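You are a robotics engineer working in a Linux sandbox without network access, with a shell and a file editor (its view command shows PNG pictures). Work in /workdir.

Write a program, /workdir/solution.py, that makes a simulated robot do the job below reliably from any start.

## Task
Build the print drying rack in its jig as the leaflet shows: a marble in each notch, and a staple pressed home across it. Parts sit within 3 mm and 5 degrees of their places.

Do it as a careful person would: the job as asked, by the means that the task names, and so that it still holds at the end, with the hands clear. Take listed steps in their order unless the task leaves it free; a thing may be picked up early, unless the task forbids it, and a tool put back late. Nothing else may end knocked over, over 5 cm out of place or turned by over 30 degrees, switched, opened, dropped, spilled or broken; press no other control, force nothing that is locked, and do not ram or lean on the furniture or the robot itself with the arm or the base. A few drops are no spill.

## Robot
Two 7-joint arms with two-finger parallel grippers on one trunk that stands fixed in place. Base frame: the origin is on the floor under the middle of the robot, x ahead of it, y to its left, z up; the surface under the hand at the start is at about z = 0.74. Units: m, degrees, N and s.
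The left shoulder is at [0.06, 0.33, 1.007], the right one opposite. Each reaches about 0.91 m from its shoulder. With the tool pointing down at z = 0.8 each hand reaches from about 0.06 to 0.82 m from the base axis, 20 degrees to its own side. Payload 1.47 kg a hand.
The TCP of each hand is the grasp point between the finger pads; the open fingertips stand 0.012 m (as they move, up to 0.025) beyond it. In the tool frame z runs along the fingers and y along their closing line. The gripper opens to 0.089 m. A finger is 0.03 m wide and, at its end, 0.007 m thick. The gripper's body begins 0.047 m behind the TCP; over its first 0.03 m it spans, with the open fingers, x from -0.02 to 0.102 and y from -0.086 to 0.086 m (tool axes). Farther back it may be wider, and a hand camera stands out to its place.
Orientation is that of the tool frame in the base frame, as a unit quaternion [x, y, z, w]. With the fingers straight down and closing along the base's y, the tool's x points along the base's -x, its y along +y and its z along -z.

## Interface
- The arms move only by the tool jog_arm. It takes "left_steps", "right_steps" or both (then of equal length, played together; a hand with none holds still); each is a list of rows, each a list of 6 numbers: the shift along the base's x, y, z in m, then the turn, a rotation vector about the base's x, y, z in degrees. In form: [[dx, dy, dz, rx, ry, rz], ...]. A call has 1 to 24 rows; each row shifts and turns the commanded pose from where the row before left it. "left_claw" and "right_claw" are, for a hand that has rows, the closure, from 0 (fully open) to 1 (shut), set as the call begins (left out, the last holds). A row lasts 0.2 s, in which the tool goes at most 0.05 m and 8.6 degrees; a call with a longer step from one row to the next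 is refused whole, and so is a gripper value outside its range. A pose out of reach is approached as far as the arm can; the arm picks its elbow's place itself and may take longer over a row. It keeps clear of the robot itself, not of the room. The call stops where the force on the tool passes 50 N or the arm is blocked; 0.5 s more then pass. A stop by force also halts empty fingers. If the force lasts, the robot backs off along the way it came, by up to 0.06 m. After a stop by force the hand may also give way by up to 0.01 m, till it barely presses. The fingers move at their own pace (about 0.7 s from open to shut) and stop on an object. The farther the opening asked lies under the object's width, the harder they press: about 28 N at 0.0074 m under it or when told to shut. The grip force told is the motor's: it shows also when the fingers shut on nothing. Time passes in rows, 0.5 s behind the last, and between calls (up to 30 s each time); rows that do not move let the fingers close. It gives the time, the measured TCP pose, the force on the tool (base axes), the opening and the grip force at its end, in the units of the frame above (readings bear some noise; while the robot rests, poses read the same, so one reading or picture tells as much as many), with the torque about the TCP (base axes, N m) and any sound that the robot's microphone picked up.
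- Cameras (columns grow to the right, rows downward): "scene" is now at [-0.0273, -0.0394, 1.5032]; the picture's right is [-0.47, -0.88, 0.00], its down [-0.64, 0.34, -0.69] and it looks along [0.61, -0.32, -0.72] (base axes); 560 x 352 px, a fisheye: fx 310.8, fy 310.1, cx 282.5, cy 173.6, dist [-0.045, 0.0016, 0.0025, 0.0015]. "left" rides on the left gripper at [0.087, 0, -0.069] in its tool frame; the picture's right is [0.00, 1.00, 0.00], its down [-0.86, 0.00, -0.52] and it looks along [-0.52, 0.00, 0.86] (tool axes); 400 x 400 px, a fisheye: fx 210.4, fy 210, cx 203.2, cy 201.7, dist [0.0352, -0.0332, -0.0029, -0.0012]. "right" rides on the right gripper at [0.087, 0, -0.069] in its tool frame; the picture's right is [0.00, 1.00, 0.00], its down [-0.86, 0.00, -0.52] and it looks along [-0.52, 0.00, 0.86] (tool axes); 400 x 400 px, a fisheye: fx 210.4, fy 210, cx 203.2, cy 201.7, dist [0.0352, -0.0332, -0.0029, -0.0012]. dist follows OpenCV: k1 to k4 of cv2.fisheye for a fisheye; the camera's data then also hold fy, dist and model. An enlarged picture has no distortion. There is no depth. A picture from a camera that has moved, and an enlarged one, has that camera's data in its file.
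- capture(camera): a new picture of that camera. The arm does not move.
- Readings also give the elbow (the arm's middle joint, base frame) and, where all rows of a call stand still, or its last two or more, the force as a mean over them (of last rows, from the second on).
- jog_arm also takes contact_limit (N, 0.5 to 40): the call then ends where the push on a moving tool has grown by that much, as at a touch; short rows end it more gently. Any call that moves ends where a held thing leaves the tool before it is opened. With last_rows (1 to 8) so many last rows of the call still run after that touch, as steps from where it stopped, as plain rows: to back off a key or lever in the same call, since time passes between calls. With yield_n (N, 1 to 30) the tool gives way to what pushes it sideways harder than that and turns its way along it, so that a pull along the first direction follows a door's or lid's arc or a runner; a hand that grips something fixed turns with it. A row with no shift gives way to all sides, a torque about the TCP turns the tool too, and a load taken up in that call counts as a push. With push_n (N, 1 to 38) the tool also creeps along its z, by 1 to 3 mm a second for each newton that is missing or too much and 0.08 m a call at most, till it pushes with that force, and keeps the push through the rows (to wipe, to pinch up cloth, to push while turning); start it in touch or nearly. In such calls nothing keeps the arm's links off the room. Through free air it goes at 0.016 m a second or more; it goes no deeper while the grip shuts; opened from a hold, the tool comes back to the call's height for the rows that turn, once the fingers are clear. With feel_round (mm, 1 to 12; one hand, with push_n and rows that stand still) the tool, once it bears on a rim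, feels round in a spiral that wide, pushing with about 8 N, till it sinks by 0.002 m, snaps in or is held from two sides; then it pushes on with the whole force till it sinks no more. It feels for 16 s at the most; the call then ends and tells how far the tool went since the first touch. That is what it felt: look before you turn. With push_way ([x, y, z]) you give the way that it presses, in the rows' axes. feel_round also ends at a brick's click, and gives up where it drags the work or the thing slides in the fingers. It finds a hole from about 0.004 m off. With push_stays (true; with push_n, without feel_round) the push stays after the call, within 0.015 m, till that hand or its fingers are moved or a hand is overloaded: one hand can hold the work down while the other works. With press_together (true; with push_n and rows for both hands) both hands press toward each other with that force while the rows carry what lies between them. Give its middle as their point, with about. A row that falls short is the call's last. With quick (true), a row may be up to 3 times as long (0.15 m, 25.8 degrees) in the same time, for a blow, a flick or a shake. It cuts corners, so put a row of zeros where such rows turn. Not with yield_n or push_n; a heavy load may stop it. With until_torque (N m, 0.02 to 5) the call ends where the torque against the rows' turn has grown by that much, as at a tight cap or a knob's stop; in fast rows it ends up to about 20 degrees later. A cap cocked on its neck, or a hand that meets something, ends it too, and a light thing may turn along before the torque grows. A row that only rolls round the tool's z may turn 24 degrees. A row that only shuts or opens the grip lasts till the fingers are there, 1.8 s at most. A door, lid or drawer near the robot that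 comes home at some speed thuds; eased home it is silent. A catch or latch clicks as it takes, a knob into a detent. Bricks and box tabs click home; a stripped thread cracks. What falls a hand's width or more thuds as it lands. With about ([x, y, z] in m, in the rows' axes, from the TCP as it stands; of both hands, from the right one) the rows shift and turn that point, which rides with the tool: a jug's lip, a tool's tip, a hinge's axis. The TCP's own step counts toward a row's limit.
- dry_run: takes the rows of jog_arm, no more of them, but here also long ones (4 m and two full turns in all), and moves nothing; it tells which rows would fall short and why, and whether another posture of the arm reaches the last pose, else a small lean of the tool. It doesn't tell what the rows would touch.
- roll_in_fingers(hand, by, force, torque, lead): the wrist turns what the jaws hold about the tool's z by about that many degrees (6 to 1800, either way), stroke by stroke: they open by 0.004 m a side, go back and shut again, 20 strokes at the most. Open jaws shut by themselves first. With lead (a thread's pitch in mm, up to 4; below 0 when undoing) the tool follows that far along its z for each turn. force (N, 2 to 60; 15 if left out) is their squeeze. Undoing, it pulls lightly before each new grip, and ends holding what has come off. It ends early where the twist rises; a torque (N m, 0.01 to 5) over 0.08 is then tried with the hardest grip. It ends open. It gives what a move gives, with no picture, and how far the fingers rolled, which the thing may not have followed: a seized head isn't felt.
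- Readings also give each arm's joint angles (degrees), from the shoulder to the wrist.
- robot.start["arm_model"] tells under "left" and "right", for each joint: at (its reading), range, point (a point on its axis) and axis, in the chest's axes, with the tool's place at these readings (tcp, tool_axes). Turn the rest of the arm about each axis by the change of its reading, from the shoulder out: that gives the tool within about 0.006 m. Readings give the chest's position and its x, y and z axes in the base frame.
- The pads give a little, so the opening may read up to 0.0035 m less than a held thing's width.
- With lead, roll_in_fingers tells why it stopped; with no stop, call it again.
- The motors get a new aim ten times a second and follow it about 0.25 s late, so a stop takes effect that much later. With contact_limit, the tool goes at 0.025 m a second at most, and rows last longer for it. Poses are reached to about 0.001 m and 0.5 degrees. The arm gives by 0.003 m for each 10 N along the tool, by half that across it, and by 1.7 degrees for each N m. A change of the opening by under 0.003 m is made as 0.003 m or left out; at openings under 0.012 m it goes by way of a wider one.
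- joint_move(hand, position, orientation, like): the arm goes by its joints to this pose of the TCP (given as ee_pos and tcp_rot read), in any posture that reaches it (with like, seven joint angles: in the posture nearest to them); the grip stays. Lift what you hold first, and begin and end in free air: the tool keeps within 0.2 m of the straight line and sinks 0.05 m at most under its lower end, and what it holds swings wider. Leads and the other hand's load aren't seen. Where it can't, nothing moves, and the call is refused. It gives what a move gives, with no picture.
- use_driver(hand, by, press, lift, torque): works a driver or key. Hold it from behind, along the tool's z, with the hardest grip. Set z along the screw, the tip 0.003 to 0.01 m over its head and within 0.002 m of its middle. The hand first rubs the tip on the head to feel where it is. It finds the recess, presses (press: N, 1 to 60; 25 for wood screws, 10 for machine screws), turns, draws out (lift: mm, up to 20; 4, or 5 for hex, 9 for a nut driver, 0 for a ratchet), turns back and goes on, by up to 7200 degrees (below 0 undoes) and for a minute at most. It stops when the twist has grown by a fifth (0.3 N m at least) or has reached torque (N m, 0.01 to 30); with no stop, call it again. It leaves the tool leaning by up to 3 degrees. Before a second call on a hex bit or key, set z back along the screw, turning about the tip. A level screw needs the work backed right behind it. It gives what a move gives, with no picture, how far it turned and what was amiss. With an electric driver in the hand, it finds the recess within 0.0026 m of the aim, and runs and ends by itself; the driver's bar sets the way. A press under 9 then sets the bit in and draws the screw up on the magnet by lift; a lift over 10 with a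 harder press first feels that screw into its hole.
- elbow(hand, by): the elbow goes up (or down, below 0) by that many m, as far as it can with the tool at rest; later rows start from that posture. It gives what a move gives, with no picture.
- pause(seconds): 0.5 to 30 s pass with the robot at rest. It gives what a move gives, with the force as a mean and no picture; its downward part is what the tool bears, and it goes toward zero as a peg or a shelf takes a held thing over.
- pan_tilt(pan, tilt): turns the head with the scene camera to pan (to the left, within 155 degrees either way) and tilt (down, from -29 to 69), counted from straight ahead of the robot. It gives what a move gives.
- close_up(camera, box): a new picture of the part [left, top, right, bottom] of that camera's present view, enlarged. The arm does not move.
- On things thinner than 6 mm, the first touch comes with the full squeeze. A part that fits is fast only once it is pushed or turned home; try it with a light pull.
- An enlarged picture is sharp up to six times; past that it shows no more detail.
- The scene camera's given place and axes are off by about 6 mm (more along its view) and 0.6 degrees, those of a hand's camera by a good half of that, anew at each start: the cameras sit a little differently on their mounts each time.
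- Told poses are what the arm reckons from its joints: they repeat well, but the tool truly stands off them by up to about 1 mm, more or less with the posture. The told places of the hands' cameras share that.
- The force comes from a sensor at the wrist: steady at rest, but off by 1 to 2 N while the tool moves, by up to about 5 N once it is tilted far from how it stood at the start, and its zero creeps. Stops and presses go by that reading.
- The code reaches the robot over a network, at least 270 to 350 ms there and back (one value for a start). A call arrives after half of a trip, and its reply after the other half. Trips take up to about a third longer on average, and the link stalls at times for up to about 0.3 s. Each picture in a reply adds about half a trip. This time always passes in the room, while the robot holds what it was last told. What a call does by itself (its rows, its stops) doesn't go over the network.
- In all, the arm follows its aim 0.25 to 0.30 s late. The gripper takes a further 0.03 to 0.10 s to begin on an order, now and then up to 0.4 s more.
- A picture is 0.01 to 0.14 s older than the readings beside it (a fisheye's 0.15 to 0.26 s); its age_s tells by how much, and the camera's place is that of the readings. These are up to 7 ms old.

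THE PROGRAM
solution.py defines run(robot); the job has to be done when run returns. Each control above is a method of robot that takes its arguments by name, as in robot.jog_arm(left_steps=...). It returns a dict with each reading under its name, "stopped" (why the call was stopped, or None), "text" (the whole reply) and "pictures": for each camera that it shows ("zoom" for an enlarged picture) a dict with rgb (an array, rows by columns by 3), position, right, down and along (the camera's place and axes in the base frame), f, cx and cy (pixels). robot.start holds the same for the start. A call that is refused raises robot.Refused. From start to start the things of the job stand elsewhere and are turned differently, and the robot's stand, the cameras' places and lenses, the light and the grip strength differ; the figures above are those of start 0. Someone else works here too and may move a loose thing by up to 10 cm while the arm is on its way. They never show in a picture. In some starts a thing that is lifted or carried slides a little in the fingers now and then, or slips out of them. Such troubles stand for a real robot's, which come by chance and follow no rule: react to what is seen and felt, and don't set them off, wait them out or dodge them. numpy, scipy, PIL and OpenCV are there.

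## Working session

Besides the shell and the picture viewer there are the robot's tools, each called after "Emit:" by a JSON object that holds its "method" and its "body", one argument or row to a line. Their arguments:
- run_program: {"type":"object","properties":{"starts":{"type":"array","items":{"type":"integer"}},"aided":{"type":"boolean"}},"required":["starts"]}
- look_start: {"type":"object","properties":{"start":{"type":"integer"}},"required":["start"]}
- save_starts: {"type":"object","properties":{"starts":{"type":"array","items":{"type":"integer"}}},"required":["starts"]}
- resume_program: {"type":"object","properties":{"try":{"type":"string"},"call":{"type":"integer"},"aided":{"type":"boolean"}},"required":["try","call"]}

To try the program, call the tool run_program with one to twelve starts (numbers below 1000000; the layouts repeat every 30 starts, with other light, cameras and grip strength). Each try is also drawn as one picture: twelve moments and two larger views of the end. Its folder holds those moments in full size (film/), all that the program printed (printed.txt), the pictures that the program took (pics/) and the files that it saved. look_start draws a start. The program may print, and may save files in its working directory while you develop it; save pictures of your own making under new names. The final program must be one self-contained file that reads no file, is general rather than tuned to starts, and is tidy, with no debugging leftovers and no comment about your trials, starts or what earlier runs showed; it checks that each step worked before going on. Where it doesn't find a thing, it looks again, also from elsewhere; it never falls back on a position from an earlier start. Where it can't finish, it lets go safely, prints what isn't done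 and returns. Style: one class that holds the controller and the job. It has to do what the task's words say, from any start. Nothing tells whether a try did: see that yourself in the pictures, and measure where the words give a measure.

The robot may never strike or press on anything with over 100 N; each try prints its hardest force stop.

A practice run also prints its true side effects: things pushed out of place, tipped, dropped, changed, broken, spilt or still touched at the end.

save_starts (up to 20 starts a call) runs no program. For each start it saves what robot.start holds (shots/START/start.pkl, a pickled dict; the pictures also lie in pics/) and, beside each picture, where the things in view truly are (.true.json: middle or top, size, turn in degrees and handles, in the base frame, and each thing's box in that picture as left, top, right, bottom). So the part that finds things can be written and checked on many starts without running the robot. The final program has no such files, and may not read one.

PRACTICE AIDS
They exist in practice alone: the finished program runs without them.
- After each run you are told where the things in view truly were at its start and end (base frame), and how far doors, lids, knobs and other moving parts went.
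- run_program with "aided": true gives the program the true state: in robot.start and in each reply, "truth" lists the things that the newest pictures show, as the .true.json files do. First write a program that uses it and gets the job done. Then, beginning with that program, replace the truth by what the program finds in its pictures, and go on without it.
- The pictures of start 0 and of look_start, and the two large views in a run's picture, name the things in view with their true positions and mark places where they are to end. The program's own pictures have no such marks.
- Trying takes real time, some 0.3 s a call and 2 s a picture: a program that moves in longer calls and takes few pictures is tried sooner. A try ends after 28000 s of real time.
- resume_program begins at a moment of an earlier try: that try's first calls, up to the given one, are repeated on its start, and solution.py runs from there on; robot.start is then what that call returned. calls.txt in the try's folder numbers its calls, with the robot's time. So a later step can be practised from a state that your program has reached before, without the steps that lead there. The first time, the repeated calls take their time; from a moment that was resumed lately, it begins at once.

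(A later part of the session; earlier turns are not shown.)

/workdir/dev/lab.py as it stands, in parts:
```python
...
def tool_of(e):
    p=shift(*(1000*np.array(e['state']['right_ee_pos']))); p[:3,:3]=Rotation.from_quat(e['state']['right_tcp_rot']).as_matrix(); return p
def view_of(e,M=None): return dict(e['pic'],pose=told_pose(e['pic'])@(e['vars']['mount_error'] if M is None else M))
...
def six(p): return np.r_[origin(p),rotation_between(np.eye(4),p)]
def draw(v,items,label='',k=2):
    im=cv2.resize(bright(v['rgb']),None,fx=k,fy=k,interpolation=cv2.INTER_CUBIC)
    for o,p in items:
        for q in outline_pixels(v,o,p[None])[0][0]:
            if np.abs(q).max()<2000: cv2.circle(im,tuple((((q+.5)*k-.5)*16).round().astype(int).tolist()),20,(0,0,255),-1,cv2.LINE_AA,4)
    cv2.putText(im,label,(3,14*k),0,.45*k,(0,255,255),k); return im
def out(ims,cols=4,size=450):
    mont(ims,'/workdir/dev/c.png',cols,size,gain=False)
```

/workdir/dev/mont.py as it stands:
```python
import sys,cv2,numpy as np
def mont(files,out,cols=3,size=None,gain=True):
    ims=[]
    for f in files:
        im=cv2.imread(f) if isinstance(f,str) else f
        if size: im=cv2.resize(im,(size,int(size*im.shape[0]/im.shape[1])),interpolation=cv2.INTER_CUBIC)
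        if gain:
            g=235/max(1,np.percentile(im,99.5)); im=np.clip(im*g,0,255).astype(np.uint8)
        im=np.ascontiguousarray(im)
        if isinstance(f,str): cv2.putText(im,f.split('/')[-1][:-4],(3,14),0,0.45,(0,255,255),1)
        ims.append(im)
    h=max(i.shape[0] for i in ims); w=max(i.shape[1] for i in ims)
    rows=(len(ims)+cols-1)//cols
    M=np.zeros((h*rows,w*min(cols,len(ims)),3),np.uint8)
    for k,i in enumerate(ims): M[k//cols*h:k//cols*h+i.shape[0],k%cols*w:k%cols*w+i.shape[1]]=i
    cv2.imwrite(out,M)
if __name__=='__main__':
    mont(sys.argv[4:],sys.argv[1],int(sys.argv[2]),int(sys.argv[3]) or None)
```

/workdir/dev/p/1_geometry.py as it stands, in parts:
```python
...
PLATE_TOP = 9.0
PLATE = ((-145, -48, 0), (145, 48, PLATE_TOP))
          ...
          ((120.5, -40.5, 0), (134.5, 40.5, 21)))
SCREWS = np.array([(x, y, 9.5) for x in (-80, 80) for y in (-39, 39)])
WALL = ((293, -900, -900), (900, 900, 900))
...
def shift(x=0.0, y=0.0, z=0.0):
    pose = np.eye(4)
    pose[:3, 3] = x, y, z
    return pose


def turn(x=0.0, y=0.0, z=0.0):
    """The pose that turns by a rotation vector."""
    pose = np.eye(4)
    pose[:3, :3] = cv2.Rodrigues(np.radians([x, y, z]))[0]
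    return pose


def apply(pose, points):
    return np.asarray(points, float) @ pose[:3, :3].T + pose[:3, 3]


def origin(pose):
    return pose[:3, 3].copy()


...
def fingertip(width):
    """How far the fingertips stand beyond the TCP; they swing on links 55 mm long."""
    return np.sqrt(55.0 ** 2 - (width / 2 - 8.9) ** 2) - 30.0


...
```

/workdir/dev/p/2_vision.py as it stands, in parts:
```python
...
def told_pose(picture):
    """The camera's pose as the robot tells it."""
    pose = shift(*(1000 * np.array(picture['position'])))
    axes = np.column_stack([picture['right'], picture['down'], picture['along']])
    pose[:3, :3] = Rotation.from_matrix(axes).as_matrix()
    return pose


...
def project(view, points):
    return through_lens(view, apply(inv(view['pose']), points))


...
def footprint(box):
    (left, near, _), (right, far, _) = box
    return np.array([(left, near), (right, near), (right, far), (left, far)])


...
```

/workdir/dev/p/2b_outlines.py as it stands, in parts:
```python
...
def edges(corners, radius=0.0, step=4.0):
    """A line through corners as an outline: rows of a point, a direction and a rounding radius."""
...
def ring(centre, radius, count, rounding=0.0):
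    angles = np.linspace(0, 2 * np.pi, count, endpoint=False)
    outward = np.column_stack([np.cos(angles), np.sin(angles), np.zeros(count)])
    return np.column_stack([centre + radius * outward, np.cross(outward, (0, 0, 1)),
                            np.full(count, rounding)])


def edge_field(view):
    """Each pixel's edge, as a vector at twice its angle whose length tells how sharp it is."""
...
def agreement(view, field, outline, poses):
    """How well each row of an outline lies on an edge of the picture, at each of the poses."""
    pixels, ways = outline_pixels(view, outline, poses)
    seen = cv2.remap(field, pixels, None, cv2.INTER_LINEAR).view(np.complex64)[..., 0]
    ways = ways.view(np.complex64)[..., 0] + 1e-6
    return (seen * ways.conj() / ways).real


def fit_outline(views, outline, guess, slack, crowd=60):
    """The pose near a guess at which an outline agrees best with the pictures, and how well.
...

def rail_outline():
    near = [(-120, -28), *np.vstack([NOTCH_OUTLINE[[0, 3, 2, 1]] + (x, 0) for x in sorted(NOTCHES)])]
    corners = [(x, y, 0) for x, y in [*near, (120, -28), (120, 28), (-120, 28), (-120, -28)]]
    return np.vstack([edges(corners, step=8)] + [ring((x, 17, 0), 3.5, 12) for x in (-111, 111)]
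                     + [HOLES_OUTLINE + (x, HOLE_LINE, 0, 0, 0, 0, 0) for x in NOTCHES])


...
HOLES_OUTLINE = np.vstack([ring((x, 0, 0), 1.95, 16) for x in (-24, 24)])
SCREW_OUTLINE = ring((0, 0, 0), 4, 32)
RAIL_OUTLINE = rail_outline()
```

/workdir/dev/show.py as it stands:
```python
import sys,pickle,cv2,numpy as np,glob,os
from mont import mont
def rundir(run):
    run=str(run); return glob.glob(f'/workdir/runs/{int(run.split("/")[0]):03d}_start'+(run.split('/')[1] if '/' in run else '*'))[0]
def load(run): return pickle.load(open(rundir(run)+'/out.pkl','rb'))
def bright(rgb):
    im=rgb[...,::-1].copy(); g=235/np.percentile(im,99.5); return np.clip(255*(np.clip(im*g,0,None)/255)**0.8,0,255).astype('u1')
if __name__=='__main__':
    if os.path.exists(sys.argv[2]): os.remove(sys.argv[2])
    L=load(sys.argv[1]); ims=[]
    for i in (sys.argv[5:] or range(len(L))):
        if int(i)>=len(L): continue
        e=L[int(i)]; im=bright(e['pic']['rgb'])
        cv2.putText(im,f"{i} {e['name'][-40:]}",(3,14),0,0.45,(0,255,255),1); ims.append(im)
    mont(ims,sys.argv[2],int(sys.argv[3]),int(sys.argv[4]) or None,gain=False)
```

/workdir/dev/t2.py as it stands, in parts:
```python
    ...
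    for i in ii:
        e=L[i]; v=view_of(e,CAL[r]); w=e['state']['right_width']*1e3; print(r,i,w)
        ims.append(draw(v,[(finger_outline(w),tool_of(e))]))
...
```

View /workdir/dev/c.png

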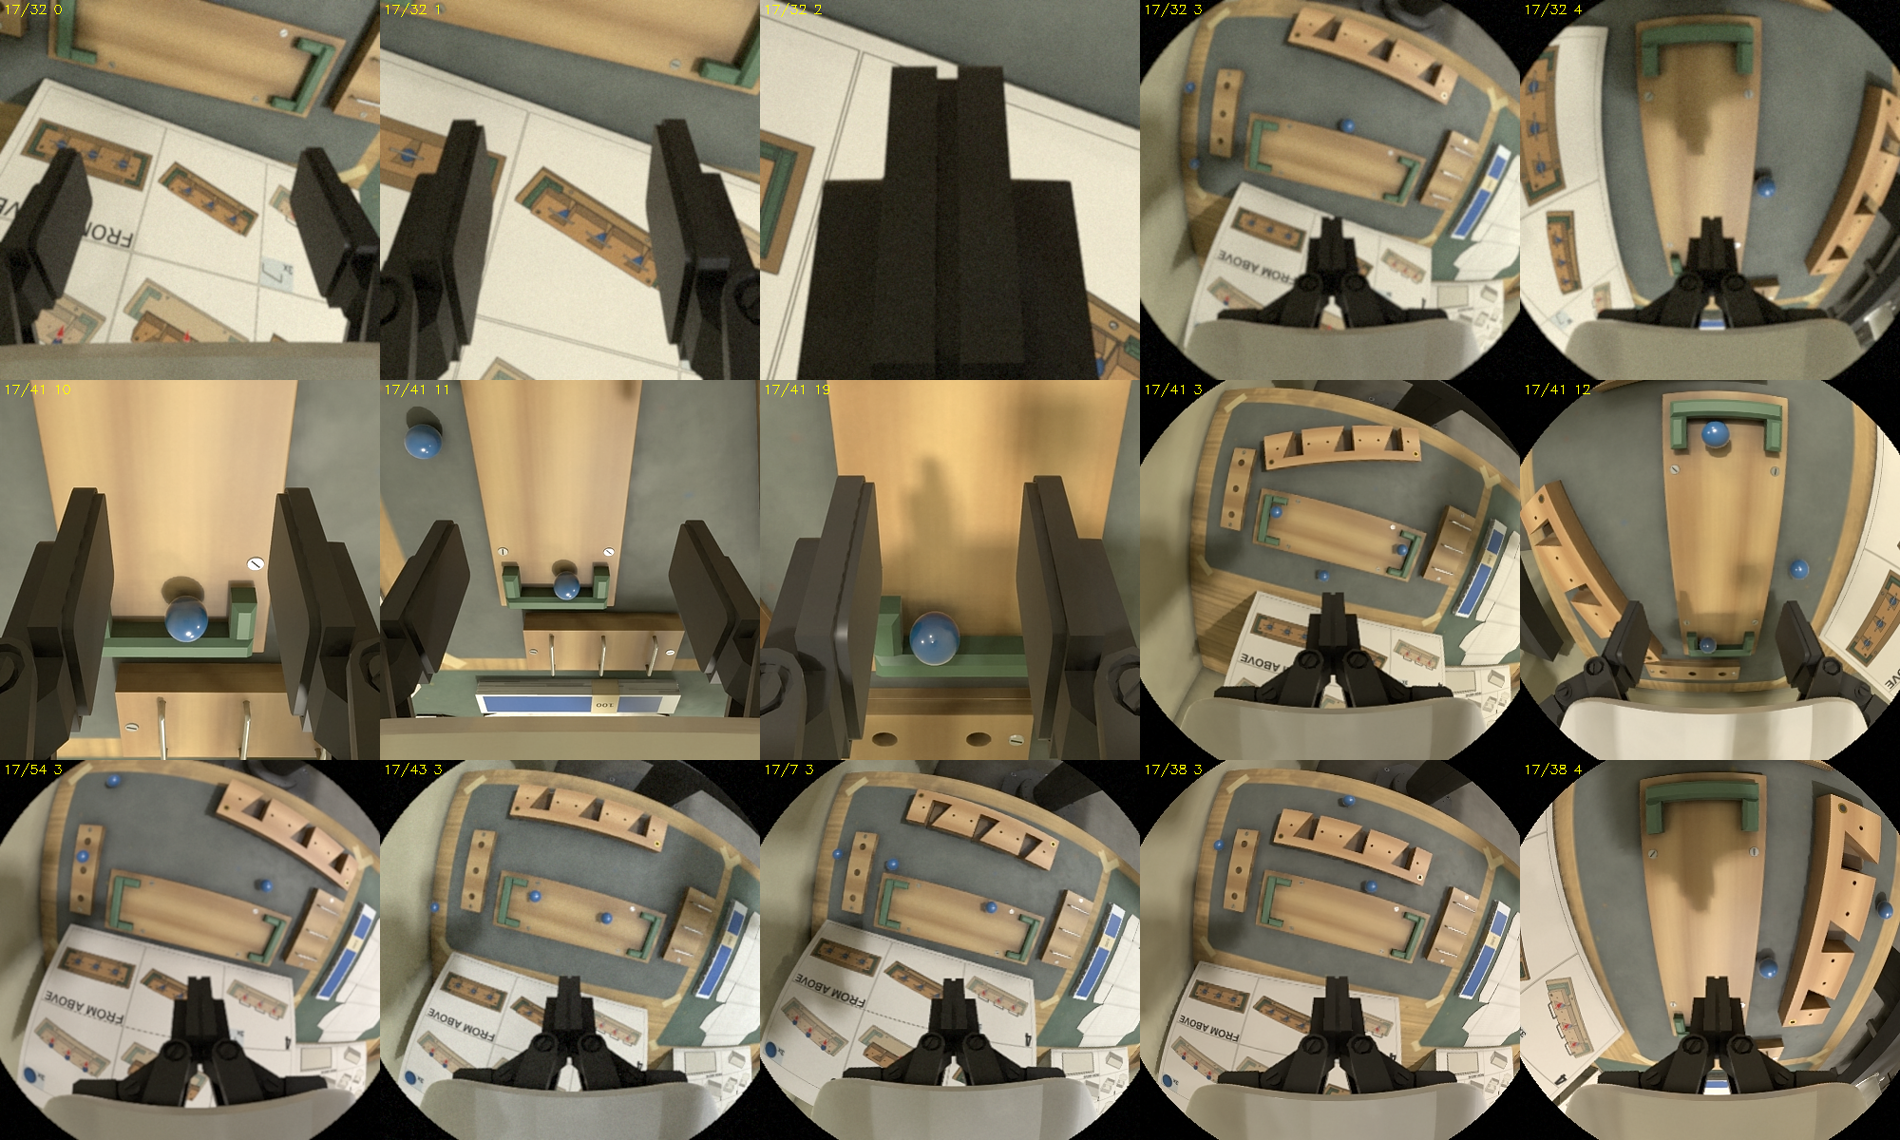

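```bash
cd /workdir/dev && cat > t3.py <<'EOF'
from lab import *
from scipy.optimize import minimize
R17=['17/%d'%i for i in (32,54,41,43,7,38)]
def finger_outline(width,G):
    a,b,dz,px,pz,py,sy,sz,px2=G
    pad,tip=width/2,fingertip(width)
    lines=[([(15,a,-20),(15,a,dz)],2),([(15,a,dz),(15,b,dz)],.8),([(px,b,pz),(px,py,pz)],.9),([(px,py,pz),(-px2,py,pz),(-px2,py,-25)],2.1),([(9,9,sz),(9,sy,sz)],.9),([(9,sy,sz),(9,sy,-27)],2)]
    return np.vstack([edges((np.array(l)+(0,pad,tip))*(1,s,1),step=st) for l,st in lines for s in (-1,1)])
G=np.array([6.5,1.5,-.4,14,-1,0,13,-12,14.])
pose=lambda x:shift(*x[:3])@turn(*x[3:])
D=[]
for r in R17:
    L=load(r)
    for i,w in ((0,80),(1,40),(10,40),(11,80),(18,60),(19,30)):
        e=L[i]; v=view_of(e); v['pose']=inv(tool_of(e))@v['pose']
        p,m=fit_outline([v],finger_outline(w,G),np.eye(4),(9,7,9,1.5,1.5,1.5))
        D.append([r,w,v,cv2.GaussianBlur(edge_field(v),(0,0),1),six(p),e['state']['right_width']*1e3,m,six(p)])
sc=lambda d,x,o:agreement(d[2],d[3],o,pose(x)[None]).mean()
for it in range(4):
    for k in range(len(G)):
        ds=np.linspace(-1,1,15)*(.7,.35,.2,.1)[it]; S=[]
        for x in ds:
            O={w:finger_outline(w,G+np.eye(len(G))[k]*x) for w in (30,40,60,80)}; S.append(sum(sc(d,d[4],O[d[1]]) for d in D))
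        G[k]+=ds[np.argmax(S)]
    for d in D:
        o=finger_outline(d[1],G)
        d[4]=minimize(lambda x:-sc(d,x,o),d[4],method='Nelder-Mead',options=dict(initial_simplex=d[4]+np.vstack([np.zeros(6),np.eye(6)*.2]),maxfev=500)).x
    print(G,max(S)/len(D))
for d in D: print(d[0],d[1],round(d[5],1),round(d[6],2),d[7],d[4])
EOF
time python t3.py
```

```text
[  7.2   1.5  -0.4  13.8  -0.9   0.   13.3 -12.   14.2] 1.555317
[  7.3    1.75  -0.4   13.6   -0.7   -0.05  13.3  -12.    14.25] 1.7279416
[  7.3    1.69  -0.4   13.49  -0.61  -0.05  13.3  -12.    14.31] 1.7577783
[  7.3    1.69  -0.4   13.43  -0.56  -0.05  13.3  -12.    14.32] 1.7615521
17/32 80 80.1 1.74 [-0.61 -0.87  0.21  0.11 -1.06 -0.13] [-0.41 -0.84 -0.17  0.22  0.12 -0.02]
17/32 40 39.9 1.65 [ 0.45 -0.81 -0.85  0.17 -1.47  0.07] [-0.16 -0.82 -0.35  0.14 -0.57 -0.  ]
17/32 40 39.9 1.72 [ 0.55 -0.58 -0.66  0.22 -1.5  -0.22] [ 0.03 -0.55 -0.34  0.25 -0.47 -0.13]
17/32 80 80.1 1.71 [-0.35 -0.48  0.12  0.35 -0.88 -0.04] [-0.26 -0.54 -0.15  0.33  0.52 -0.1 ]
17/32 60 60.0 1.5 [-0.25 -0.51 -0.14  0.21 -0.99 -0.01] [-0.35 -0.51 -0.25  0.26  0.    0.12]
17/32 30 30.0 1.45 [ 0.01 -0.75 -0.44 -0.62 -1.08 -0.66] [ 0.17 -0.33 -0.63  0.32 -1.2   0.03]
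17/54 80 80.1 1.85 [ 5.77  2.85 -7.7  -0.28 -1.02 -0.45] [ 6.21  3.04 -8.21  0.01 -0.19 -0.2 ]
17/54 40 40.0 1.75 [ 6.41  2.68 -8.18 -0.54 -1.5  -0.51] [ 6.6   3.05 -8.38  0.13 -1.71  0.06]
17/54 40 40.0 1.6 [ 6.09  2.76 -8.02 -0.81 -0.98 -0.46] [ 6.27  3.18 -8.23  0.06 -1.    0.22]
17/54 80 80.1 1.84 [ 5.73  2.68 -7.68 -0.48 -0.33 -0.39] [ 6.    2.88 -8.07 -0.25  0.41 -0.25]
17/54 60 59.9 1.49 [ 6.09  2.67 -7.77 -0.62 -1.5  -0.45] [ 6.04  2.97 -7.75  0.35 -0.47  0.12]
17/54 30 30.0 1.64 [ 6.19  2.4  -7.92 -1.08 -0.8  -0.78] [ 6.53  2.97 -8.15  0.02 -1.57  0.14]
17/41 80 80.0 2.05 [ 3.09 -0.23 -0.32  0.06 -1.47  0.04] [ 3.28 -0.26 -0.67 -0.    0.86 -0.02]
17/41 40 40.0 2.02 [ 3.27 -0.11 -0.35  0.14 -0.94  0.11] [ 3.64 -0.14 -0.94  0.06 -0.61  0.05]
17/41 40 40.0 1.97 [ 3.17  0.46 -0.53  0.85 -1.34  0.53] [ 3.3   0.12 -0.88  0.16 -0.66  0.04]
17/41 80 80.0 2.28 [ 2.82  0.2  -0.33  0.37 -0.65  0.2 ] [ 3.01  0.13 -0.65  0.3   0.97  0.14]
17/41 60 60.0 1.88 [ 3.13 -0.29 -0.36 -0.58 -1.42 -0.41] [ 3.32  0.06 -0.83  0.11  0.51  0.09]
17/41 30 30.0 2.1 [ 2.95 -0.   -0.3  -0.01  0.05  0.04] [ 3.73  0.04 -1.07  0.11 -0.82  0.12]
17/43 80 79.9 2.08 [ 0.42 -1.96 -0.68 -0.32 -1.47 -0.54] [ 0.66 -1.98 -0.99 -0.25  0.41 -0.58]
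17/43 40 39.9 1.81 [ 0.9  -1.46 -1.11  0.56 -1.05  0.28] [ 0.99 -1.91 -1.38 -0.29 -0.56 -0.42]
17/43 40 39.9 1.87 [ 0.97 -1.42 -1.1   0.43 -0.87  0.27] [ 1.01 -1.83 -1.24 -0.29 -0.77 -0.49]
17/43 80 79.9 2.01 [ 0.41 -1.62 -0.62  0.12 -0.67  0.01] [ 0.64 -1.78 -0.99 -0.11  1.01 -0.2 ]
17/43 60 60.1 1.8 [ 0.74 -1.88 -0.4  -0.54 -1.47 -0.55] [ 1.   -1.8  -0.88 -0.37 -0.46 -0.46]
17/43 30 30.0 1.72 [ 1.04 -2.24 -0.7  -1.23 -1.25 -1.1 ] [ 1.34 -1.83 -1.14 -0.39 -1.11 -0.54]
17/7 80 80.0 2.29 [-4.31  0.19  2.49 -0.11 -1.48  0.07] [-4.12  0.2   2.14 -0.01  0.15  0.08]
17/7 40 40.0 1.99 [-3.87 -0.05  2.25 -0.78 -1.5  -0.54] [-3.6   0.39  1.92  0.01 -1.68  0.18]
17/7 40 40.0 1.89 [-3.67  0.74  2.28  0.8  -1.39  0.77] [-3.46  0.35  2.04  0.04 -1.69  0.08]
17/7 80 80.0 2.08 [-4.2   0.39  2.78  0.07 -1.23  0.27] [-3.99  0.33  2.41  0.04  0.61  0.11]
17/7 60 60.0 1.73 [-3.36  0.31  2.54 -0.28 -1.5  -0.19] [-3.43  0.33  2.35 -0.13 -0.64  0.1 ]
17/7 30 30.0 1.87 [-3.75  0.28  2.92 -0.11 -1.5   0.11] [-2.95  0.23  2.09 -0.2  -1.82  0.12]
17/38 80 80.0 2.03 [ 1.55  1.87 -2.01 -0.29 -1.45  0.1 ] [ 1.77  1.79 -2.38 -0.37  0.63 -0.02]
17/38 40 40.0 2.08 [ 1.43  1.81 -2.05 -0.52 -0.44 -0.02] [ 2.09  1.82 -2.76 -0.48 -0.76  0.05]
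17/38 40 40.0 2.08 [ 1.66  1.39 -2.62 -1.34 -1.42 -0.59] [ 1.98  1.77 -3.02 -0.56 -1.3   0.05]
17/38 80 80.0 1.8 [ 1.32  1.63 -2.27 -0.87 -1.5  -0.3 ] [ 1.49  1.71 -2.71 -0.81  0.67 -0.13]
17/38 60 60.0 2.02 [ 1.31  2.5  -2.59  0.08 -1.13  0.25] [ 1.64  2.29 -3.1  -0.27  0.01 -0.07]
17/38 30 29.9 2.06 [ 1.42  2.19 -2.58 -0.59 -1.41 -0.15] [ 2.1   2.21 -3.29 -0.53 -1.31 -0.1 ]
real	0m9.238s
user	0m9.190s
sys	0m0.240s
```

```bash
cd /workdir/dev && sed -i 's/^    a,b,dz,px,pz,py,sy,sz,px2=G/    a,b,dz,px,pz,py,sy,sz,px2=G; px2=px/; s/^G=.*/G=np.array([7.3,1.7,-.4,14.2,-1.2,0,13.3,-12,14.])/; s/^for d in D: print.*/for d in D[::3]: print(d[0],d[1],round(d[6],2),d[7],d[4])/' t3.py && python t3.py
cat > t4.py <<'EOF'
from lab import *
R17=['17/%d'%i for i in (32,54,41,43,7,38)]
def loop(c,z): return [(x,y,z) for x,y in [*c,c[0]]]
JO=np.vstack([edges(loop(footprint(PLATE),9),step=8)]+[ring(s,4,12) for s in SCREWS]+[edges(np.array([(96.5,40.5,21),(134.5,40.5,21),(134.5,-40.5,21),(96.5,-40.5,21)])*(s,1,1)) for s in(-1,1)])
ims=[]
for r in R17[2:4]:
    L=load(r)
    for i in (4,12,3):
        e=L[i]; v=view_of(e); jig=e['vars']['jig']
        p,m=fit_outline([v],JO,jig,(12,12,10,2,2,2)); print(r,i,m,six(inv(jig)@p))
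        ims.append(draw(v,[(JO,p)],k=3))
out(ims[:3]+ims[3:4],2,950)
EOF
python t4.py
```

```text
[  7.4   1.7  -0.4  14.   -1.   -0.1  13.4 -12.   13.3] 1.7037904
[  7.4    1.65  -0.4   13.8   -1.    -0.1   13.4  -12.    12.95] 1.7443985
[  7.4    1.68  -0.4   13.8   -1.    -0.1   13.4  -12.    12.75] 1.7485405
[  7.4    1.69  -0.4   13.8   -1.    -0.1   13.4  -12.    12.65] 1.7495933
17/32 80 1.93 [-0.64 -0.88  0.25  0.17  0.02 -0.13] [-0.63 -0.84  0.12  0.19  0.02 -0.02]
17/32 80 1.97 [-0.36 -0.5   0.22  0.35  1.24 -0.03] [-0.46 -0.46  0.1   0.42  0.6   0.01]
17/54 80 2.02 [ 6.02  3.14 -7.74  0.1   0.37  0.13] [ 6.03  3.21 -7.89  0.22 -0.06  0.11]
17/54 80 2.05 [ 5.69  2.73 -7.58 -0.44  1.24 -0.28] [ 5.78  2.87 -7.77 -0.26  0.88 -0.2 ]
17/41 80 2.23 [ 3.11 -0.25 -0.38  0.11  0.43  0.02] [ 3.11 -0.23 -0.47  0.1   0.62  0.07]
17/41 80 2.49 [ 2.72  0.08 -0.08  0.1   0.31  0.02] [ 2.79  0.08 -0.36  0.18  0.56  0.04]
17/43 80 2.37 [ 0.48 -1.97 -0.73 -0.2   1.5  -0.61] [ 0.44 -1.93 -0.74 -0.21  0.77 -0.53]
17/43 80 2.31 [ 0.4  -1.77 -0.57 -0.07  0.46 -0.26] [ 0.43 -1.75 -0.73 -0.06  0.65 -0.13]
17/7 80 2.61 [-4.29  0.33  2.57  0.05  0.11  0.38] [-4.32  0.28  2.36  0.19  0.41  0.25]
17/7 80 2.4 [-4.18  0.31  2.8   0.02  0.31  0.12] [-4.23  0.35  2.71  0.08  0.43  0.15]
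17/38 80 2.29 [ 1.52  1.91 -2.01 -0.12 -0.2   0.23] [ 1.56  1.93 -2.1  -0.13  0.35  0.22]
17/38 80 2.09 [ 1.21  1.79 -2.26 -0.77 -0.3  -0.06] [ 1.3   1.75 -2.52 -0.82  0.44 -0.08]
17/41 4 1.3492582 [ 4.49  0.24 -1.32  1.03 -0.17 -0.06]
17/41 12 1.6778556 [-3.24 -0.72 -2.23 -0.5   0.5  -0.11]
17/41 3 1.6063703 [ 3.05 -5.2  -0.36 -1.09 -0.45 -0.03]
17/43 4 1.3398684 [ 1.06  1.64 -1.03 -1.47 -0.45  0.43]
17/43 12 1.5094267 [-1.1  -2.2  -1.98  0.69  0.38  0.51]
17/43 3 1.3777399 [ 2.12 -2.39 -0.69 -1.    0.34  0.48]
```

View /workdir/dev/c.png

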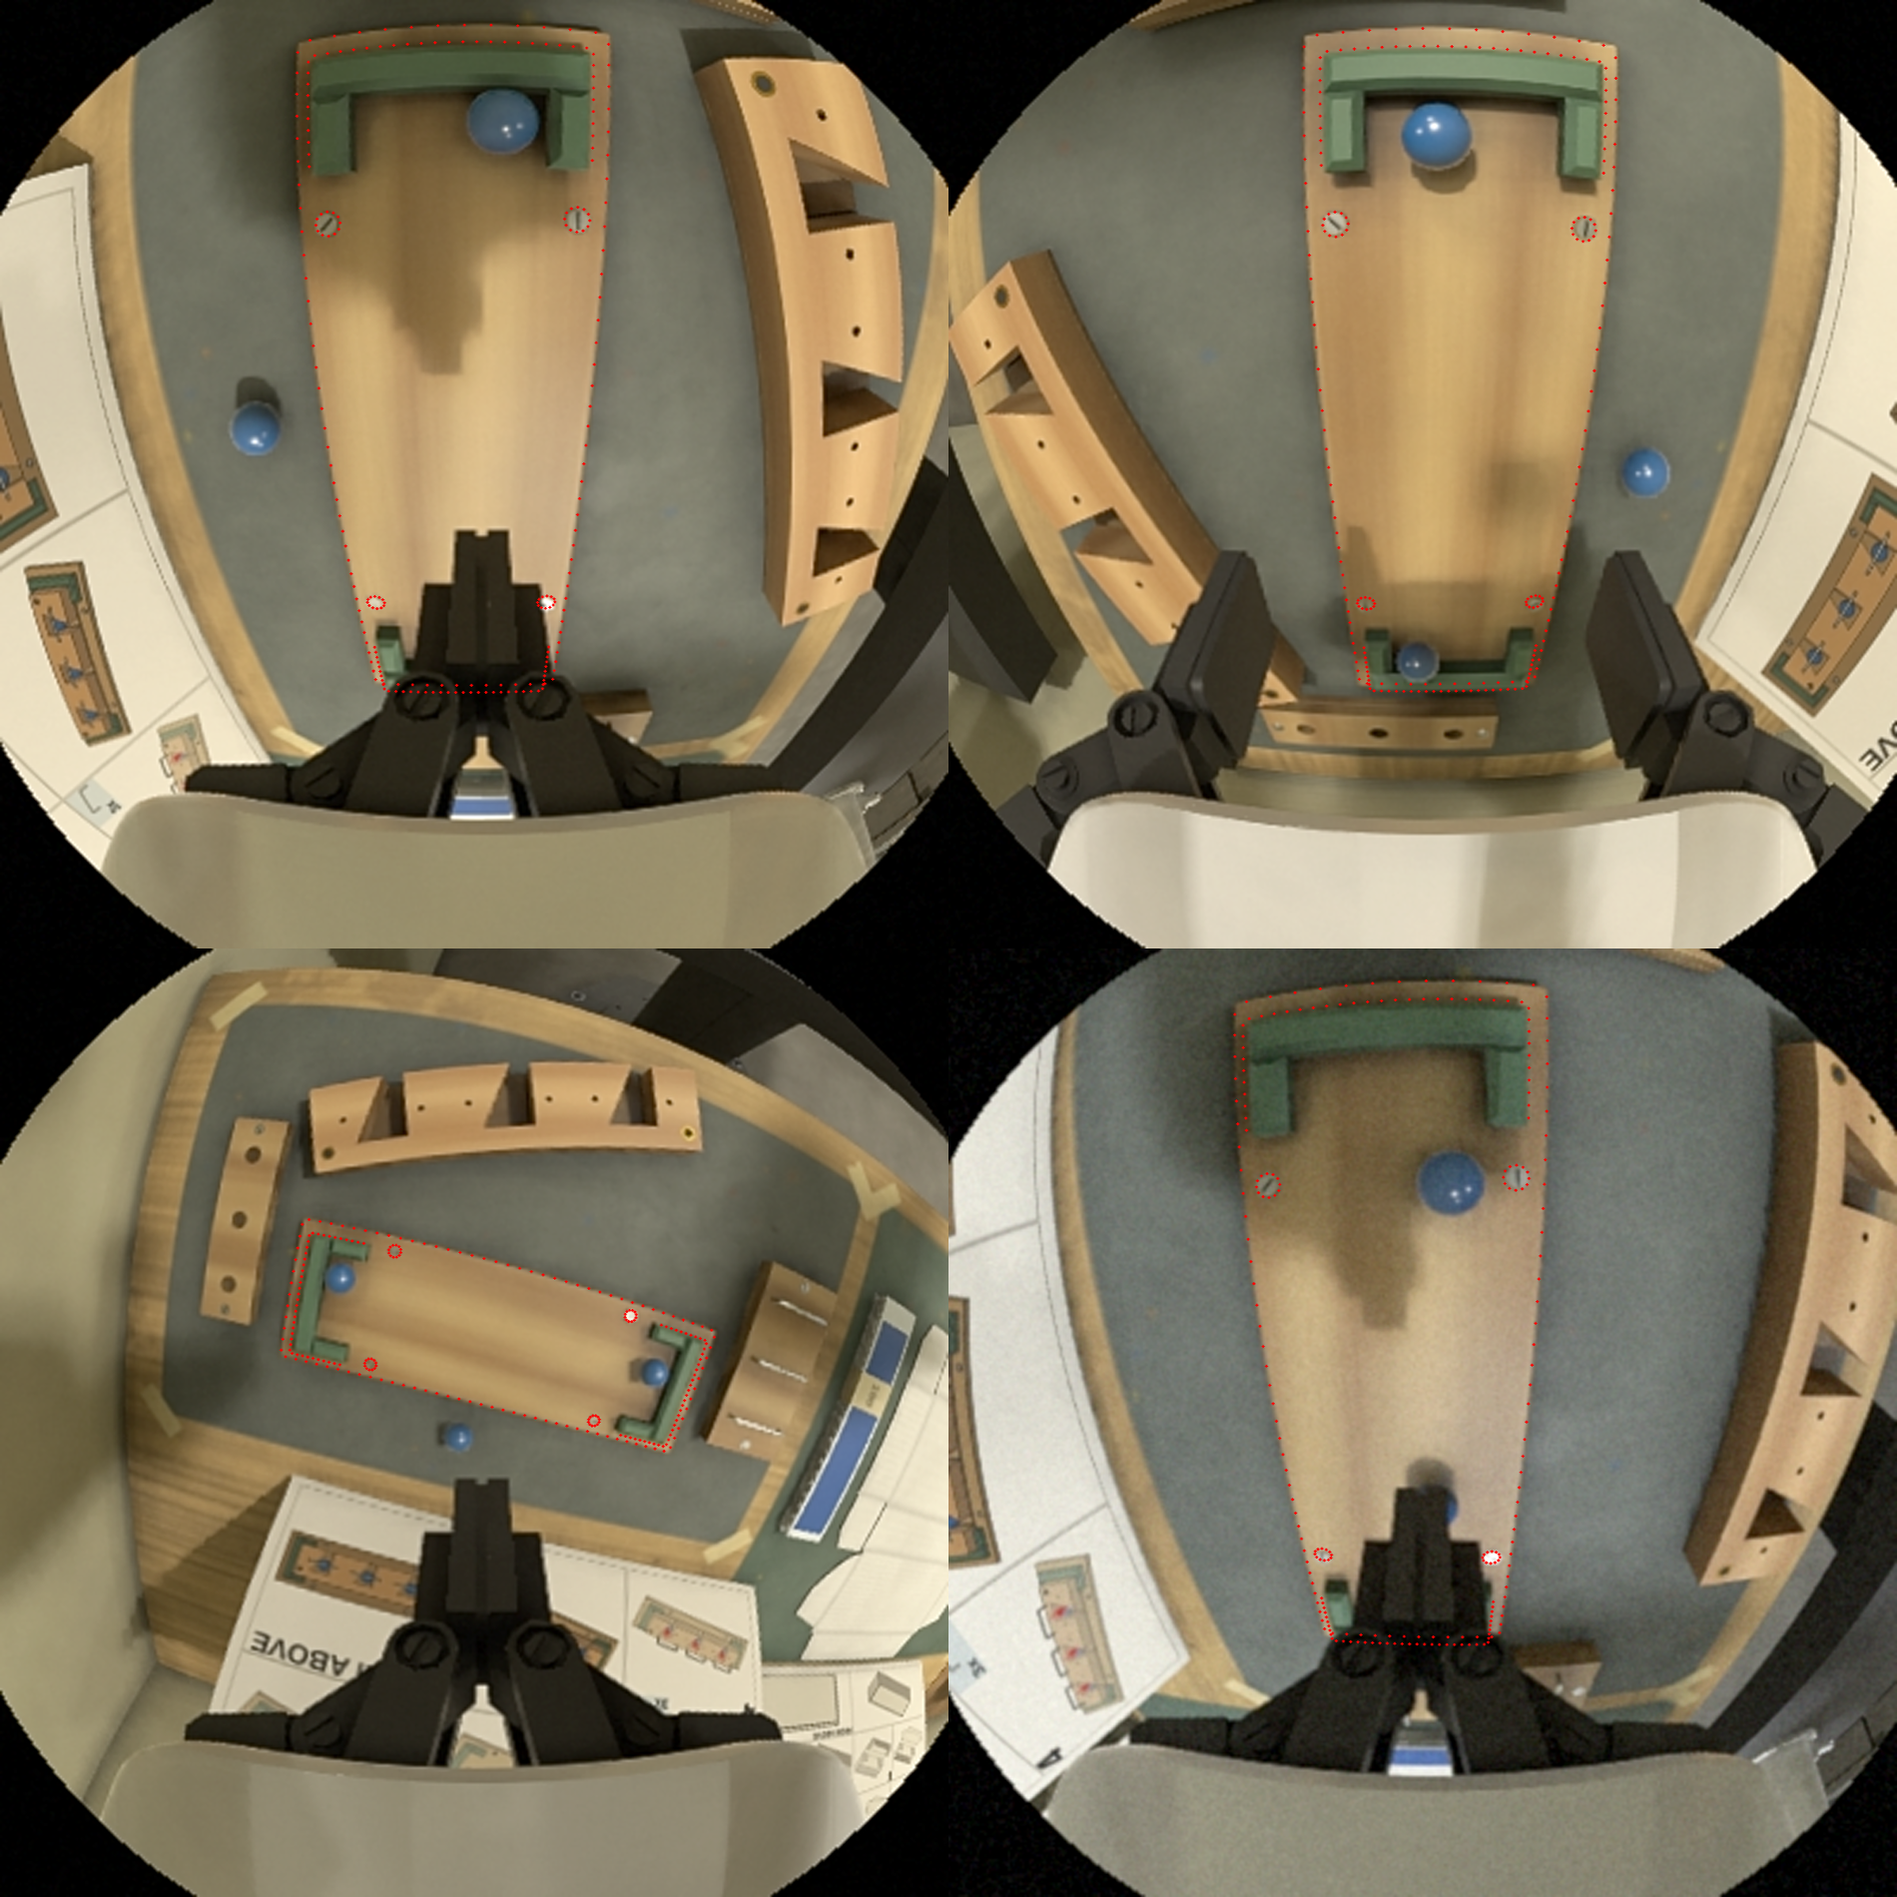

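```bash
cd /workdir/dev && python - <<'EOF'
p='p/2b_outlines.py'; s=open(p).read()
s=s.replace('''def rail_outline():''','''def solve_mount(finger_sights, jig_sights, jig):
    """The camera's error on its mount and the jig's pose that make all the sights agree.

    A sight is a picture, points of a thing and their pixels; the fingers' points are
    given in the base frame, the jig's in its own.
    """
    def poses(values):
        return shift(*values[:3]) @ turn(*values[3:6]), jig @ shift(*values[6:9]) @ turn(z=values[9])

    def misfit(values):
        mount_error, placed = poses(values)
        errors = [values[:9] / (30, 30, 30, 4, 4, 4, 300, 300, 3)]
        for frame, sights in ((np.eye(4), finger_sights), (placed, jig_sights)):
            for picture, points, pixels in sights:
                view = dict(picture, pose=told_pose(picture) @ mount_error)
                off = (project(view, apply(frame, points)) - pixels) / view['f']
                errors.append(200 * off.ravel() / np.sqrt(len(points)))
        return np.concatenate(errors)

    return poses(least_squares(misfit, np.zeros(10)).x)


def rim(corners, height, step=8.0):
    return edges([(x, y, height) for x, y in [*corners, corners[0]]], step=step)


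def finger_outline(width):
    """The edges of both fingers that the hand's camera sees, in the tool frame."""
    lines = (([(15, 7.4, -20), (15, 7.4, -0.4)], 2), ([(15, 7.4, -0.4), (15, 1.7, -0.4)], 0.8),
             ([(13.8, 1.7, -1), (13.8, -0.1, -1)], 0.9),
             ([(13.8, -0.1, -1), (-13.8, -0.1, -1), (-13.8, -0.1, -25)], 2),
             ([(9, 9, -12), (9, 13.4, -12)], 0.9), ([(9, 13.4, -12), (9, 13.4, -27)], 2))
    return np.vstack([edges(np.add(line, (0, width / 2, fingertip(width))) * (1, side, 1), step=step)
                      for line, step in lines for side in (-1, 1)])


def rail_outline():''')
a=s.index("    corners = [(x, y, 0) for"); b=s.index("                     + [HOLES_OUTLINE")
s=s[:a]+'''    return np.vstack([rim([*near, (120, -28), (120, 28), (-120, 28)], 0)]
                     + [ring((x, 17, 0), 3.5, 12) for x in (-111, 111)]
'''+s[b:]
s=s.replace("SCREW_OUTLINE = ring((0, 0, 0), 4, 32)\n","JIG_OUTLINE = np.vstack([rim(footprint(PLATE), PLATE_TOP, 6)] + [ring(at, 4, 12) for at in SCREWS])\n")
open(p,'w').write(s)
EOF
cat > t4.py <<'EOF'
from lab import *
R17=['17/%d'%i for i in (32,54,41,43,7,38)]
CAL=pickle.load(open('CAL.pkl','rb'))
for r in R17:
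    L=load(r); J=L[0]['vars']['jig']
    for fi,ji in ((((0,80),(1,40)),(3,4,12)),(((0,80),(1,40)),(3,))):
        F=[];S=[]
        for i,w in fi:
            v=view_of(L[i]); o=finger_outline(w); T=tool_of(L[i]); p,m=fit_outline([v],o,T,(12,9,12,1.5,1.5,1.5)); F.append((v,apply(T,o[:,:3]),project(v,apply(p,o[:,:3]))))
        for i in ji:
            v=view_of(L[i]); p,m=fit_outline([v],JIG_OUTLINE,J,(15,15,12,2,2,2)); S.append((v,JIG_OUTLINE[:,:3],project(v,apply(p,JIG_OUTLINE[:,:3]))))
        M,j=solve_mount(F,S,J)
        if len(ji)==3: CAL[r]=M
        res=[np.sqrt(((project(dict(v,pose=v['pose']@M),apply(f,p))-px)**2).sum(1).mean())/v['f']*200 for f,X in ((np.eye(4),F),(j,S)) for v,p,px in X]
        chk=[origin(inv(J@shift(*SCREWS[k]))@fit_outline([view_of(L[i0+k],M)],ring((0,0,0),4,32),J@shift(*SCREWS[k]),(3,3,0,0,0,0))[0])[:2] for i0,ks in ((6,(2,3)),(14,(0,1))) for k in ks]
        print(r,six(M),'jig',six(inv(J)@j)[[0,1,2,5]],'res',np.array(res),'chk',np.ravel(chk).round(1))
pickle.dump(CAL,open('CAL.pkl','wb'))
EOF
time python t4.py
```

```text
17/32 [ 0.06 -0.92 -0.15 -0.27  0.42  0.1 ] jig [-0.6  -0.04 -0.55  0.11] res [0.16 0.33 0.27 0.29 0.67] chk [-0.4  0.7 -1.  -0.4  0.1  0.6 -0.6  0.2]
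17/32 [ 0.55 -0.21 -0.5   0.14  0.19  0.13] jig [ 0.75 -1.96 -0.14  0.08] res [0.12 0.19 0.09] chk [ 0.2  0.6 -0.3  0.  -0.6  0.4 -1.2  0.3]
17/54 [-3.56  0.83 10.03 -0.1   0.3   0.07] jig [ 0.01  0.13 -1.13 -0.02] res [0.21 0.56 0.3  0.47 0.75] chk [-0.5  0.5 -0.7 -0.6  0.2  0.9  0.1 -0.1]
17/54 [-2.78  1.32  9.75  0.21 -0.08  0.14] jig [ 1.77 -1.35 -0.36 -0.21] res [0.26 0.45 0.22] chk [-0.1  0.4  0.3 -0.5 -0.4  0.8 -0.1 -0. ]
17/41 [-0.44  1.62  2.24 -0.45  0.31 -0.03] jig [ 0.37 -0.35 -0.97 -0.03] res [0.07 0.47 0.26 0.34 0.65] chk [ 0.4 -0.1 -0.2 -1.1  0.3  0.6  0.5 -0.2]
17/41 [-0.36  2.39  2.02 -0.03  0.26 -0.04] jig [ 1.18 -2.49 -0.3   0.03] res [0.22 0.34 0.21] chk [ 1.  -0.1  0.7 -0.9 -0.4  0.4 -0.1 -0. ]
17/43 [ 2.42 -0.69  1.25 -0.39 -0.2   0.27] jig [-0.11 -0.41 -1.13  0.05] res [0.25 0.45 0.21 0.37 0.74] chk [-0.1  0.  -0.8 -1.  -0.3  0.5 -0.1 -0.5]
17/43 [ 2.49 -0.23  1.   -0.12 -0.25  0.26] jig [ 0.52 -1.95 -0.33  0.07] res [0.32 0.34 0.23] chk [ 0.4  0.  -0.3 -0.8 -0.8  0.3 -0.6 -0.4]
17/7 [-1.32 -2.86 -3.94 -0.25  0.45 -0.16] jig [-0.28  0.15 -1.38  0.16] res [0.18 0.58 0.28 0.51 0.81] chk [-0.   0.8 -0.8 -0.5 -0.2  1.  -0.5 -0.2]
17/7 [-0.83 -1.99 -4.39  0.24  0.21 -0.14] jig [ 1.23 -2.16 -0.4   0.05] res [0.26 0.4  0.29] chk [ 0.7  0.8  0.1 -0.2 -1.1  0.7 -1.2 -0.1]
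17/38 [-1.61 -0.2   2.88 -0.24 -0.21 -0.21] jig [-0.92  0.02 -0.71  0.15] res [0.36 0.45 0.29 0.37 0.64] chk [-1.   0.7 -1.8 -0.1 -0.8  0.7 -0.9  0.2]
17/38 [-1.86 -0.05  2.79 -0.14 -0.12 -0.26] jig [-1.03 -1.01 -0.27  0.19] res [0.4  0.4  0.19] chk [-0.8  0.7 -1.7 -0.  -1.   0.6 -1.2  0.2]
real	0m6.090s
user	0m6.860s
sys	0m0.240s
```

```bash
cd /workdir/dev && cat > t5.py <<'EOF'
from lab import *
from scipy.optimize import minimize
R17=['17/%d'%i for i in (32,54,41,43,7,38)]
CAL=pickle.load(open('CAL.pkl','rb'))
pose=lambda x:shift(*x[:3])@turn(*x[3:])
def O(G):
    a,b,sx,sy,sz,r,fx,fy=G
    return np.vstack([rim([(-a,-b),(a,-b),(a,b),(-a,b)],9,6.2)]+[ring((x*sx,y*sy,sz),r,16) for x in(-1,1) for y in(-1,1)]+[edges(np.array([(100,fy,18),(fx,fy,18),(fx,-fy,18),(100,-fy,18)])*(s,1,1),step=7) for s in(-1,1)])
G=np.array([145,48,80,39,9.5,4,132.5,40.5]); D=[]
for r in R17:
    L=load(r); J=L[0]['vars']['jig']
    for i in (3,4,12,5,13):
        v=view_of(L[i],CAL[r]); v['pose']=inv(J)@v['pose']; p,m=fit_outline([v],O(G),np.eye(4),(4,4,4,1,1,1)); D.append([i,v,cv2.GaussianBlur(edge_field(v),(0,0),.6),six(p)])
sc=lambda d,x,o:agreement(d[1],d[2],o,pose(x)[None]).mean()
def rep():
    for i in (3,4,12,5,13): X=np.array([d[3] for d in D if d[0]==i]); print(i,X.mean(0),X.std(0))
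rep()
for it in range(6):
    for k in range(len(G)):
        ds=np.linspace(-1,1,15)*(1.4,.7,.35,.35,.2,.2)[it]; S=[]
        for x in ds: o=O(G+np.eye(len(G))[k]*x); S.append(sum(sc(d,d[3],o) for d in D))
        G[k]+=ds[np.argmax(S)]
    o=O(G)
    for d in D: d[3]=minimize(lambda x:-sc(d,x,o),d[3],method='Nelder-Mead',options=dict(initial_simplex=d[3]+np.vstack([np.zeros(6),np.eye(6)*.2]),maxfev=400)).x
    print(G,max(S)/len(D))
rep()
EOF
time python t5.py
```

```text
3 [-0.4  -0.37 -1.46 -0.05  0.23  0.15] [0.45 0.22 0.34 0.38 0.14 0.07]
4 [-0.31  0.06 -1.5   0.05  0.18  0.11] [0.43 0.22 0.24 0.47 0.13 0.1 ]
12 [-0.32 -0.07 -0.99  0.42 -0.84  0.05] [0.4  0.23 0.34 0.22 0.07 0.09]
5 [-0.94 -0.28 -1.6  -0.17  0.17  0.16] [0.39 0.24 0.27 0.89 0.12 0.09]
13 [ 0.02  0.41 -1.24 -0.19 -0.51  0.13] [0.47 0.23 0.34 0.33 0.06 0.08]
[145.2  48.   80.   39.2   9.7   3.8 133.9  40.3] 1.2798579
[145.2  48.   80.1  39.3   9.8   3.6 134.3  40.3] 1.3011254
[145.2   47.95  80.15  39.3    9.9    3.6  134.35  40.35] 1.3078873
[145.2   47.95  80.15  39.3    9.9    3.6  134.35  40.35] 1.3113803
[145.2   47.95  80.15  39.3    9.9    3.6  134.35  40.35] 1.3115498
[145.2   47.95  80.15  39.3    9.9    3.6  134.35  40.35] 1.3116602
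3 [-0.13 -0.28 -1.88  0.    0.36  0.16] [0.45 0.26 0.32 0.36 0.12 0.09]
4 [-0.45  0.05 -1.71  0.33  0.08  0.1 ] [0.46 0.23 0.25 0.43 0.12 0.1 ]
12 [-0.28 -0.08 -1.22  0.48 -0.65  0.04] [0.42 0.2  0.32 0.12 0.03 0.09]
5 [-0.67 -0.31 -1.56  0.18  0.23  0.16] [0.4  0.26 0.21 0.69 0.1  0.08]
13 [ 0.11  0.4  -1.29 -0.08 -0.34  0.14] [0.42 0.21 0.35 0.2  0.06 0.08]
real	0m12.383s
user	0m12.308s
sys	0m0.304s
```

```bash
cd /workdir/dev && python - <<'EOF'
p='p/2b_outlines.py'; s=open(p).read()
s=s.replace("JIG_OUTLINE = np.vstack([rim(footprint(PLATE), PLATE_TOP, 6)] + [ring(at, 4, 12) for at in SCREWS])\n","""FENCE_RIM = np.array([(100, 40.4, 18), (134.4, 40.4, 18), (134.4, -40.4, 18), (100, -40.4, 18)])
JIG_OUTLINE = np.vstack([rim(footprint(PLATE), PLATE_TOP, 6)] + [ring(at, 3.7, 12) for at in SCREWS]
                        + [edges(FENCE_RIM * (side, 1, 1), step=6) for side in (-1, 1)])
""")
open(p,'w').write(s)
p='p/1_geometry.py'; s=open(p).read()
s=s.replace("(x, y, 9.5) for x in (-80, 80) for y in (-39, 39)","(x, y, 9.9) for x in (-80, 80) for y in (-39.3, 39.3)")
open(p,'w').write(s)
EOF
cat > t6.py <<'EOF'
from lab import *
R17=['17/%d'%i for i in (32,54,41,43,7,38)]
pose=lambda x:shift(*x[:3])@turn(*x[3:6])
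A=[]
for r in R17:
    L=load(r); J=L[0]['vars']['jig']; F=[];S=[]
    for i,w in ((0,80),(1,40),(10,40),(11,80),(18,60),(19,30)):
        v=view_of(L[i]); o=finger_outline(w); T=tool_of(L[i]); p,m=fit_outline([v],o,T,(12,9,12,1.5,1.5,1.5)); F.append((v,o[::5,:3],project(v,apply(p,o[::5,:3])),T,w))
    for i in (3,4,12):
        v=view_of(L[i]); p,m=fit_outline([v],JIG_OUTLINE,J,(15,15,12,2,2,2)); S.append((v,JIG_OUTLINE[::5,:3],project(v,apply(p,JIG_OUTLINE[::5,:3])),tool_of(L[i])))
    A.append((J,F,S))
def res(x,pr,show=False):
    g=x[:8]; E=[g/pr]
    for k,(J,F,S) in enumerate(A):
        y=x[8+10*k:18+10*k]; M=pose(y); j=J@shift(*y[6:9])@turn(z=y[9]); E.append(y[6:9]/(10,10,3)); n=len(E)
        for v,p,px,T,w in F: E.append(((project(dict(v,pose=v['pose']@M),apply(T@shift(g[0],0,g[1]+g[6]*(w-60)/20),p*(1,1+g[4]/100,1)+np.sign(p)*(0,g[5],0)))-px)*200/v['f']/len(p)**.5).ravel())
        for v,p,px,T in S:
            D=shift(*origin(T))@turn(g[2],g[3])@shift(*-origin(T))
            E.append(((project(dict(v,pose=D@v['pose']@M,f=v['f']*(1+g[7]/100),fy=v['fy']*(1+g[7]/100)),apply(j,p))-px)*200/v['f']/len(p)**.5).ravel())
        if show: print(y,np.array([norm(e) for e in E[n:]]))
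    return np.concatenate(E)
for pr in ((99,99,.001,.001,.001,.001,.001,.001),(99,99,99,99,.001,.001,.001,.001),(99,99,99,99,99,99,99,.001),(99,)*8):
    f=least_squares(res,np.zeros(68),args=(np.array(pr),)); print('G',f.x[:8],f.cost)
    if pr[2]<1 or pr[-1]>1: res(f.x,np.array(pr),True)
EOF
time python t6.py
```

```text
G [-0.54 -1.66  0.   -0.   -0.    0.    0.    0.  ] 6.029958087412279
[-0.43  0.82 -1.39 -0.04  0.55  0.1  -0.58  0.04  0.46  0.22] [0.39 0.45 0.38 0.34 0.22 0.55 0.4  0.3  0.46]
[-3.68  2.48  8.67  0.11  0.34 -0.04  0.02  0.16  0.17  0.1 ] [0.35 0.49 0.45 0.44 0.23 0.52 0.43 0.36 0.43]
[-0.74  3.19  1.01 -0.26  0.38 -0.02  0.4  -0.33  0.17  0.04] [0.4  0.51 0.43 0.39 0.27 0.3  0.29 0.36 0.47]
[ 2.11  1.11 -0.1  -0.16 -0.12  0.2  -0.04 -0.34  0.15  0.19] [0.33 0.47 0.43 0.31 0.54 0.45 0.32 0.38 0.49]
[-1.43 -0.73 -5.43  0.06  0.47 -0.19 -0.21  0.11  0.13  0.25] [0.56 0.66 0.48 0.31 0.59 0.64 0.38 0.33 0.46]
[-2.07  1.16  1.8  -0.05 -0.09 -0.31 -0.91  0.03  0.19  0.33] [0.99 0.58 0.53 0.45 0.76 0.89 0.42 0.39 0.5 ]
G [-0.74 -1.47  0.21 -0.33 -0.    0.    0.    0.  ] 5.3315080459674835
G [-0.62 -1.55  0.21 -0.32 -0.21  0.04  0.03  0.  ] 5.284179824483539
G [-0.31 -2.11  0.21 -0.27 -0.21  0.04  0.03  0.3 ] 5.25883807155712
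[-0.3   1.13 -1.84  0.08  0.49  0.11 -1.03  0.56  0.32  0.18] [0.38 0.41 0.36 0.35 0.24 0.51 0.23 0.27 0.33]
[-3.57  2.76  8.21  0.23  0.28 -0.03 -0.44  0.68  0.05  0.06] [0.4  0.44 0.42 0.5  0.2  0.5  0.29 0.39 0.28]
[-0.62  3.51  0.56 -0.13  0.32 -0.01 -0.06  0.19 -0.02  0.01] [0.4  0.48 0.38 0.44 0.3  0.25 0.16 0.36 0.35]
[ 2.21  1.44 -0.54 -0.03 -0.17  0.2  -0.5   0.17 -0.03  0.16] [0.4  0.4  0.37 0.37 0.53 0.45 0.23 0.28 0.35]
[-1.3  -0.38 -5.88  0.2   0.41 -0.18 -0.66  0.63 -0.07  0.21] [0.63 0.6  0.42 0.3  0.57 0.64 0.28 0.36 0.41]
[-1.96  1.47  1.35  0.08 -0.14 -0.3  -1.37  0.55  0.01  0.29] [0.96 0.58 0.48 0.48 0.76 0.82 0.26 0.36 0.35]
real	0m12.874s
user	0m16.502s
sys	0m0.202s
```

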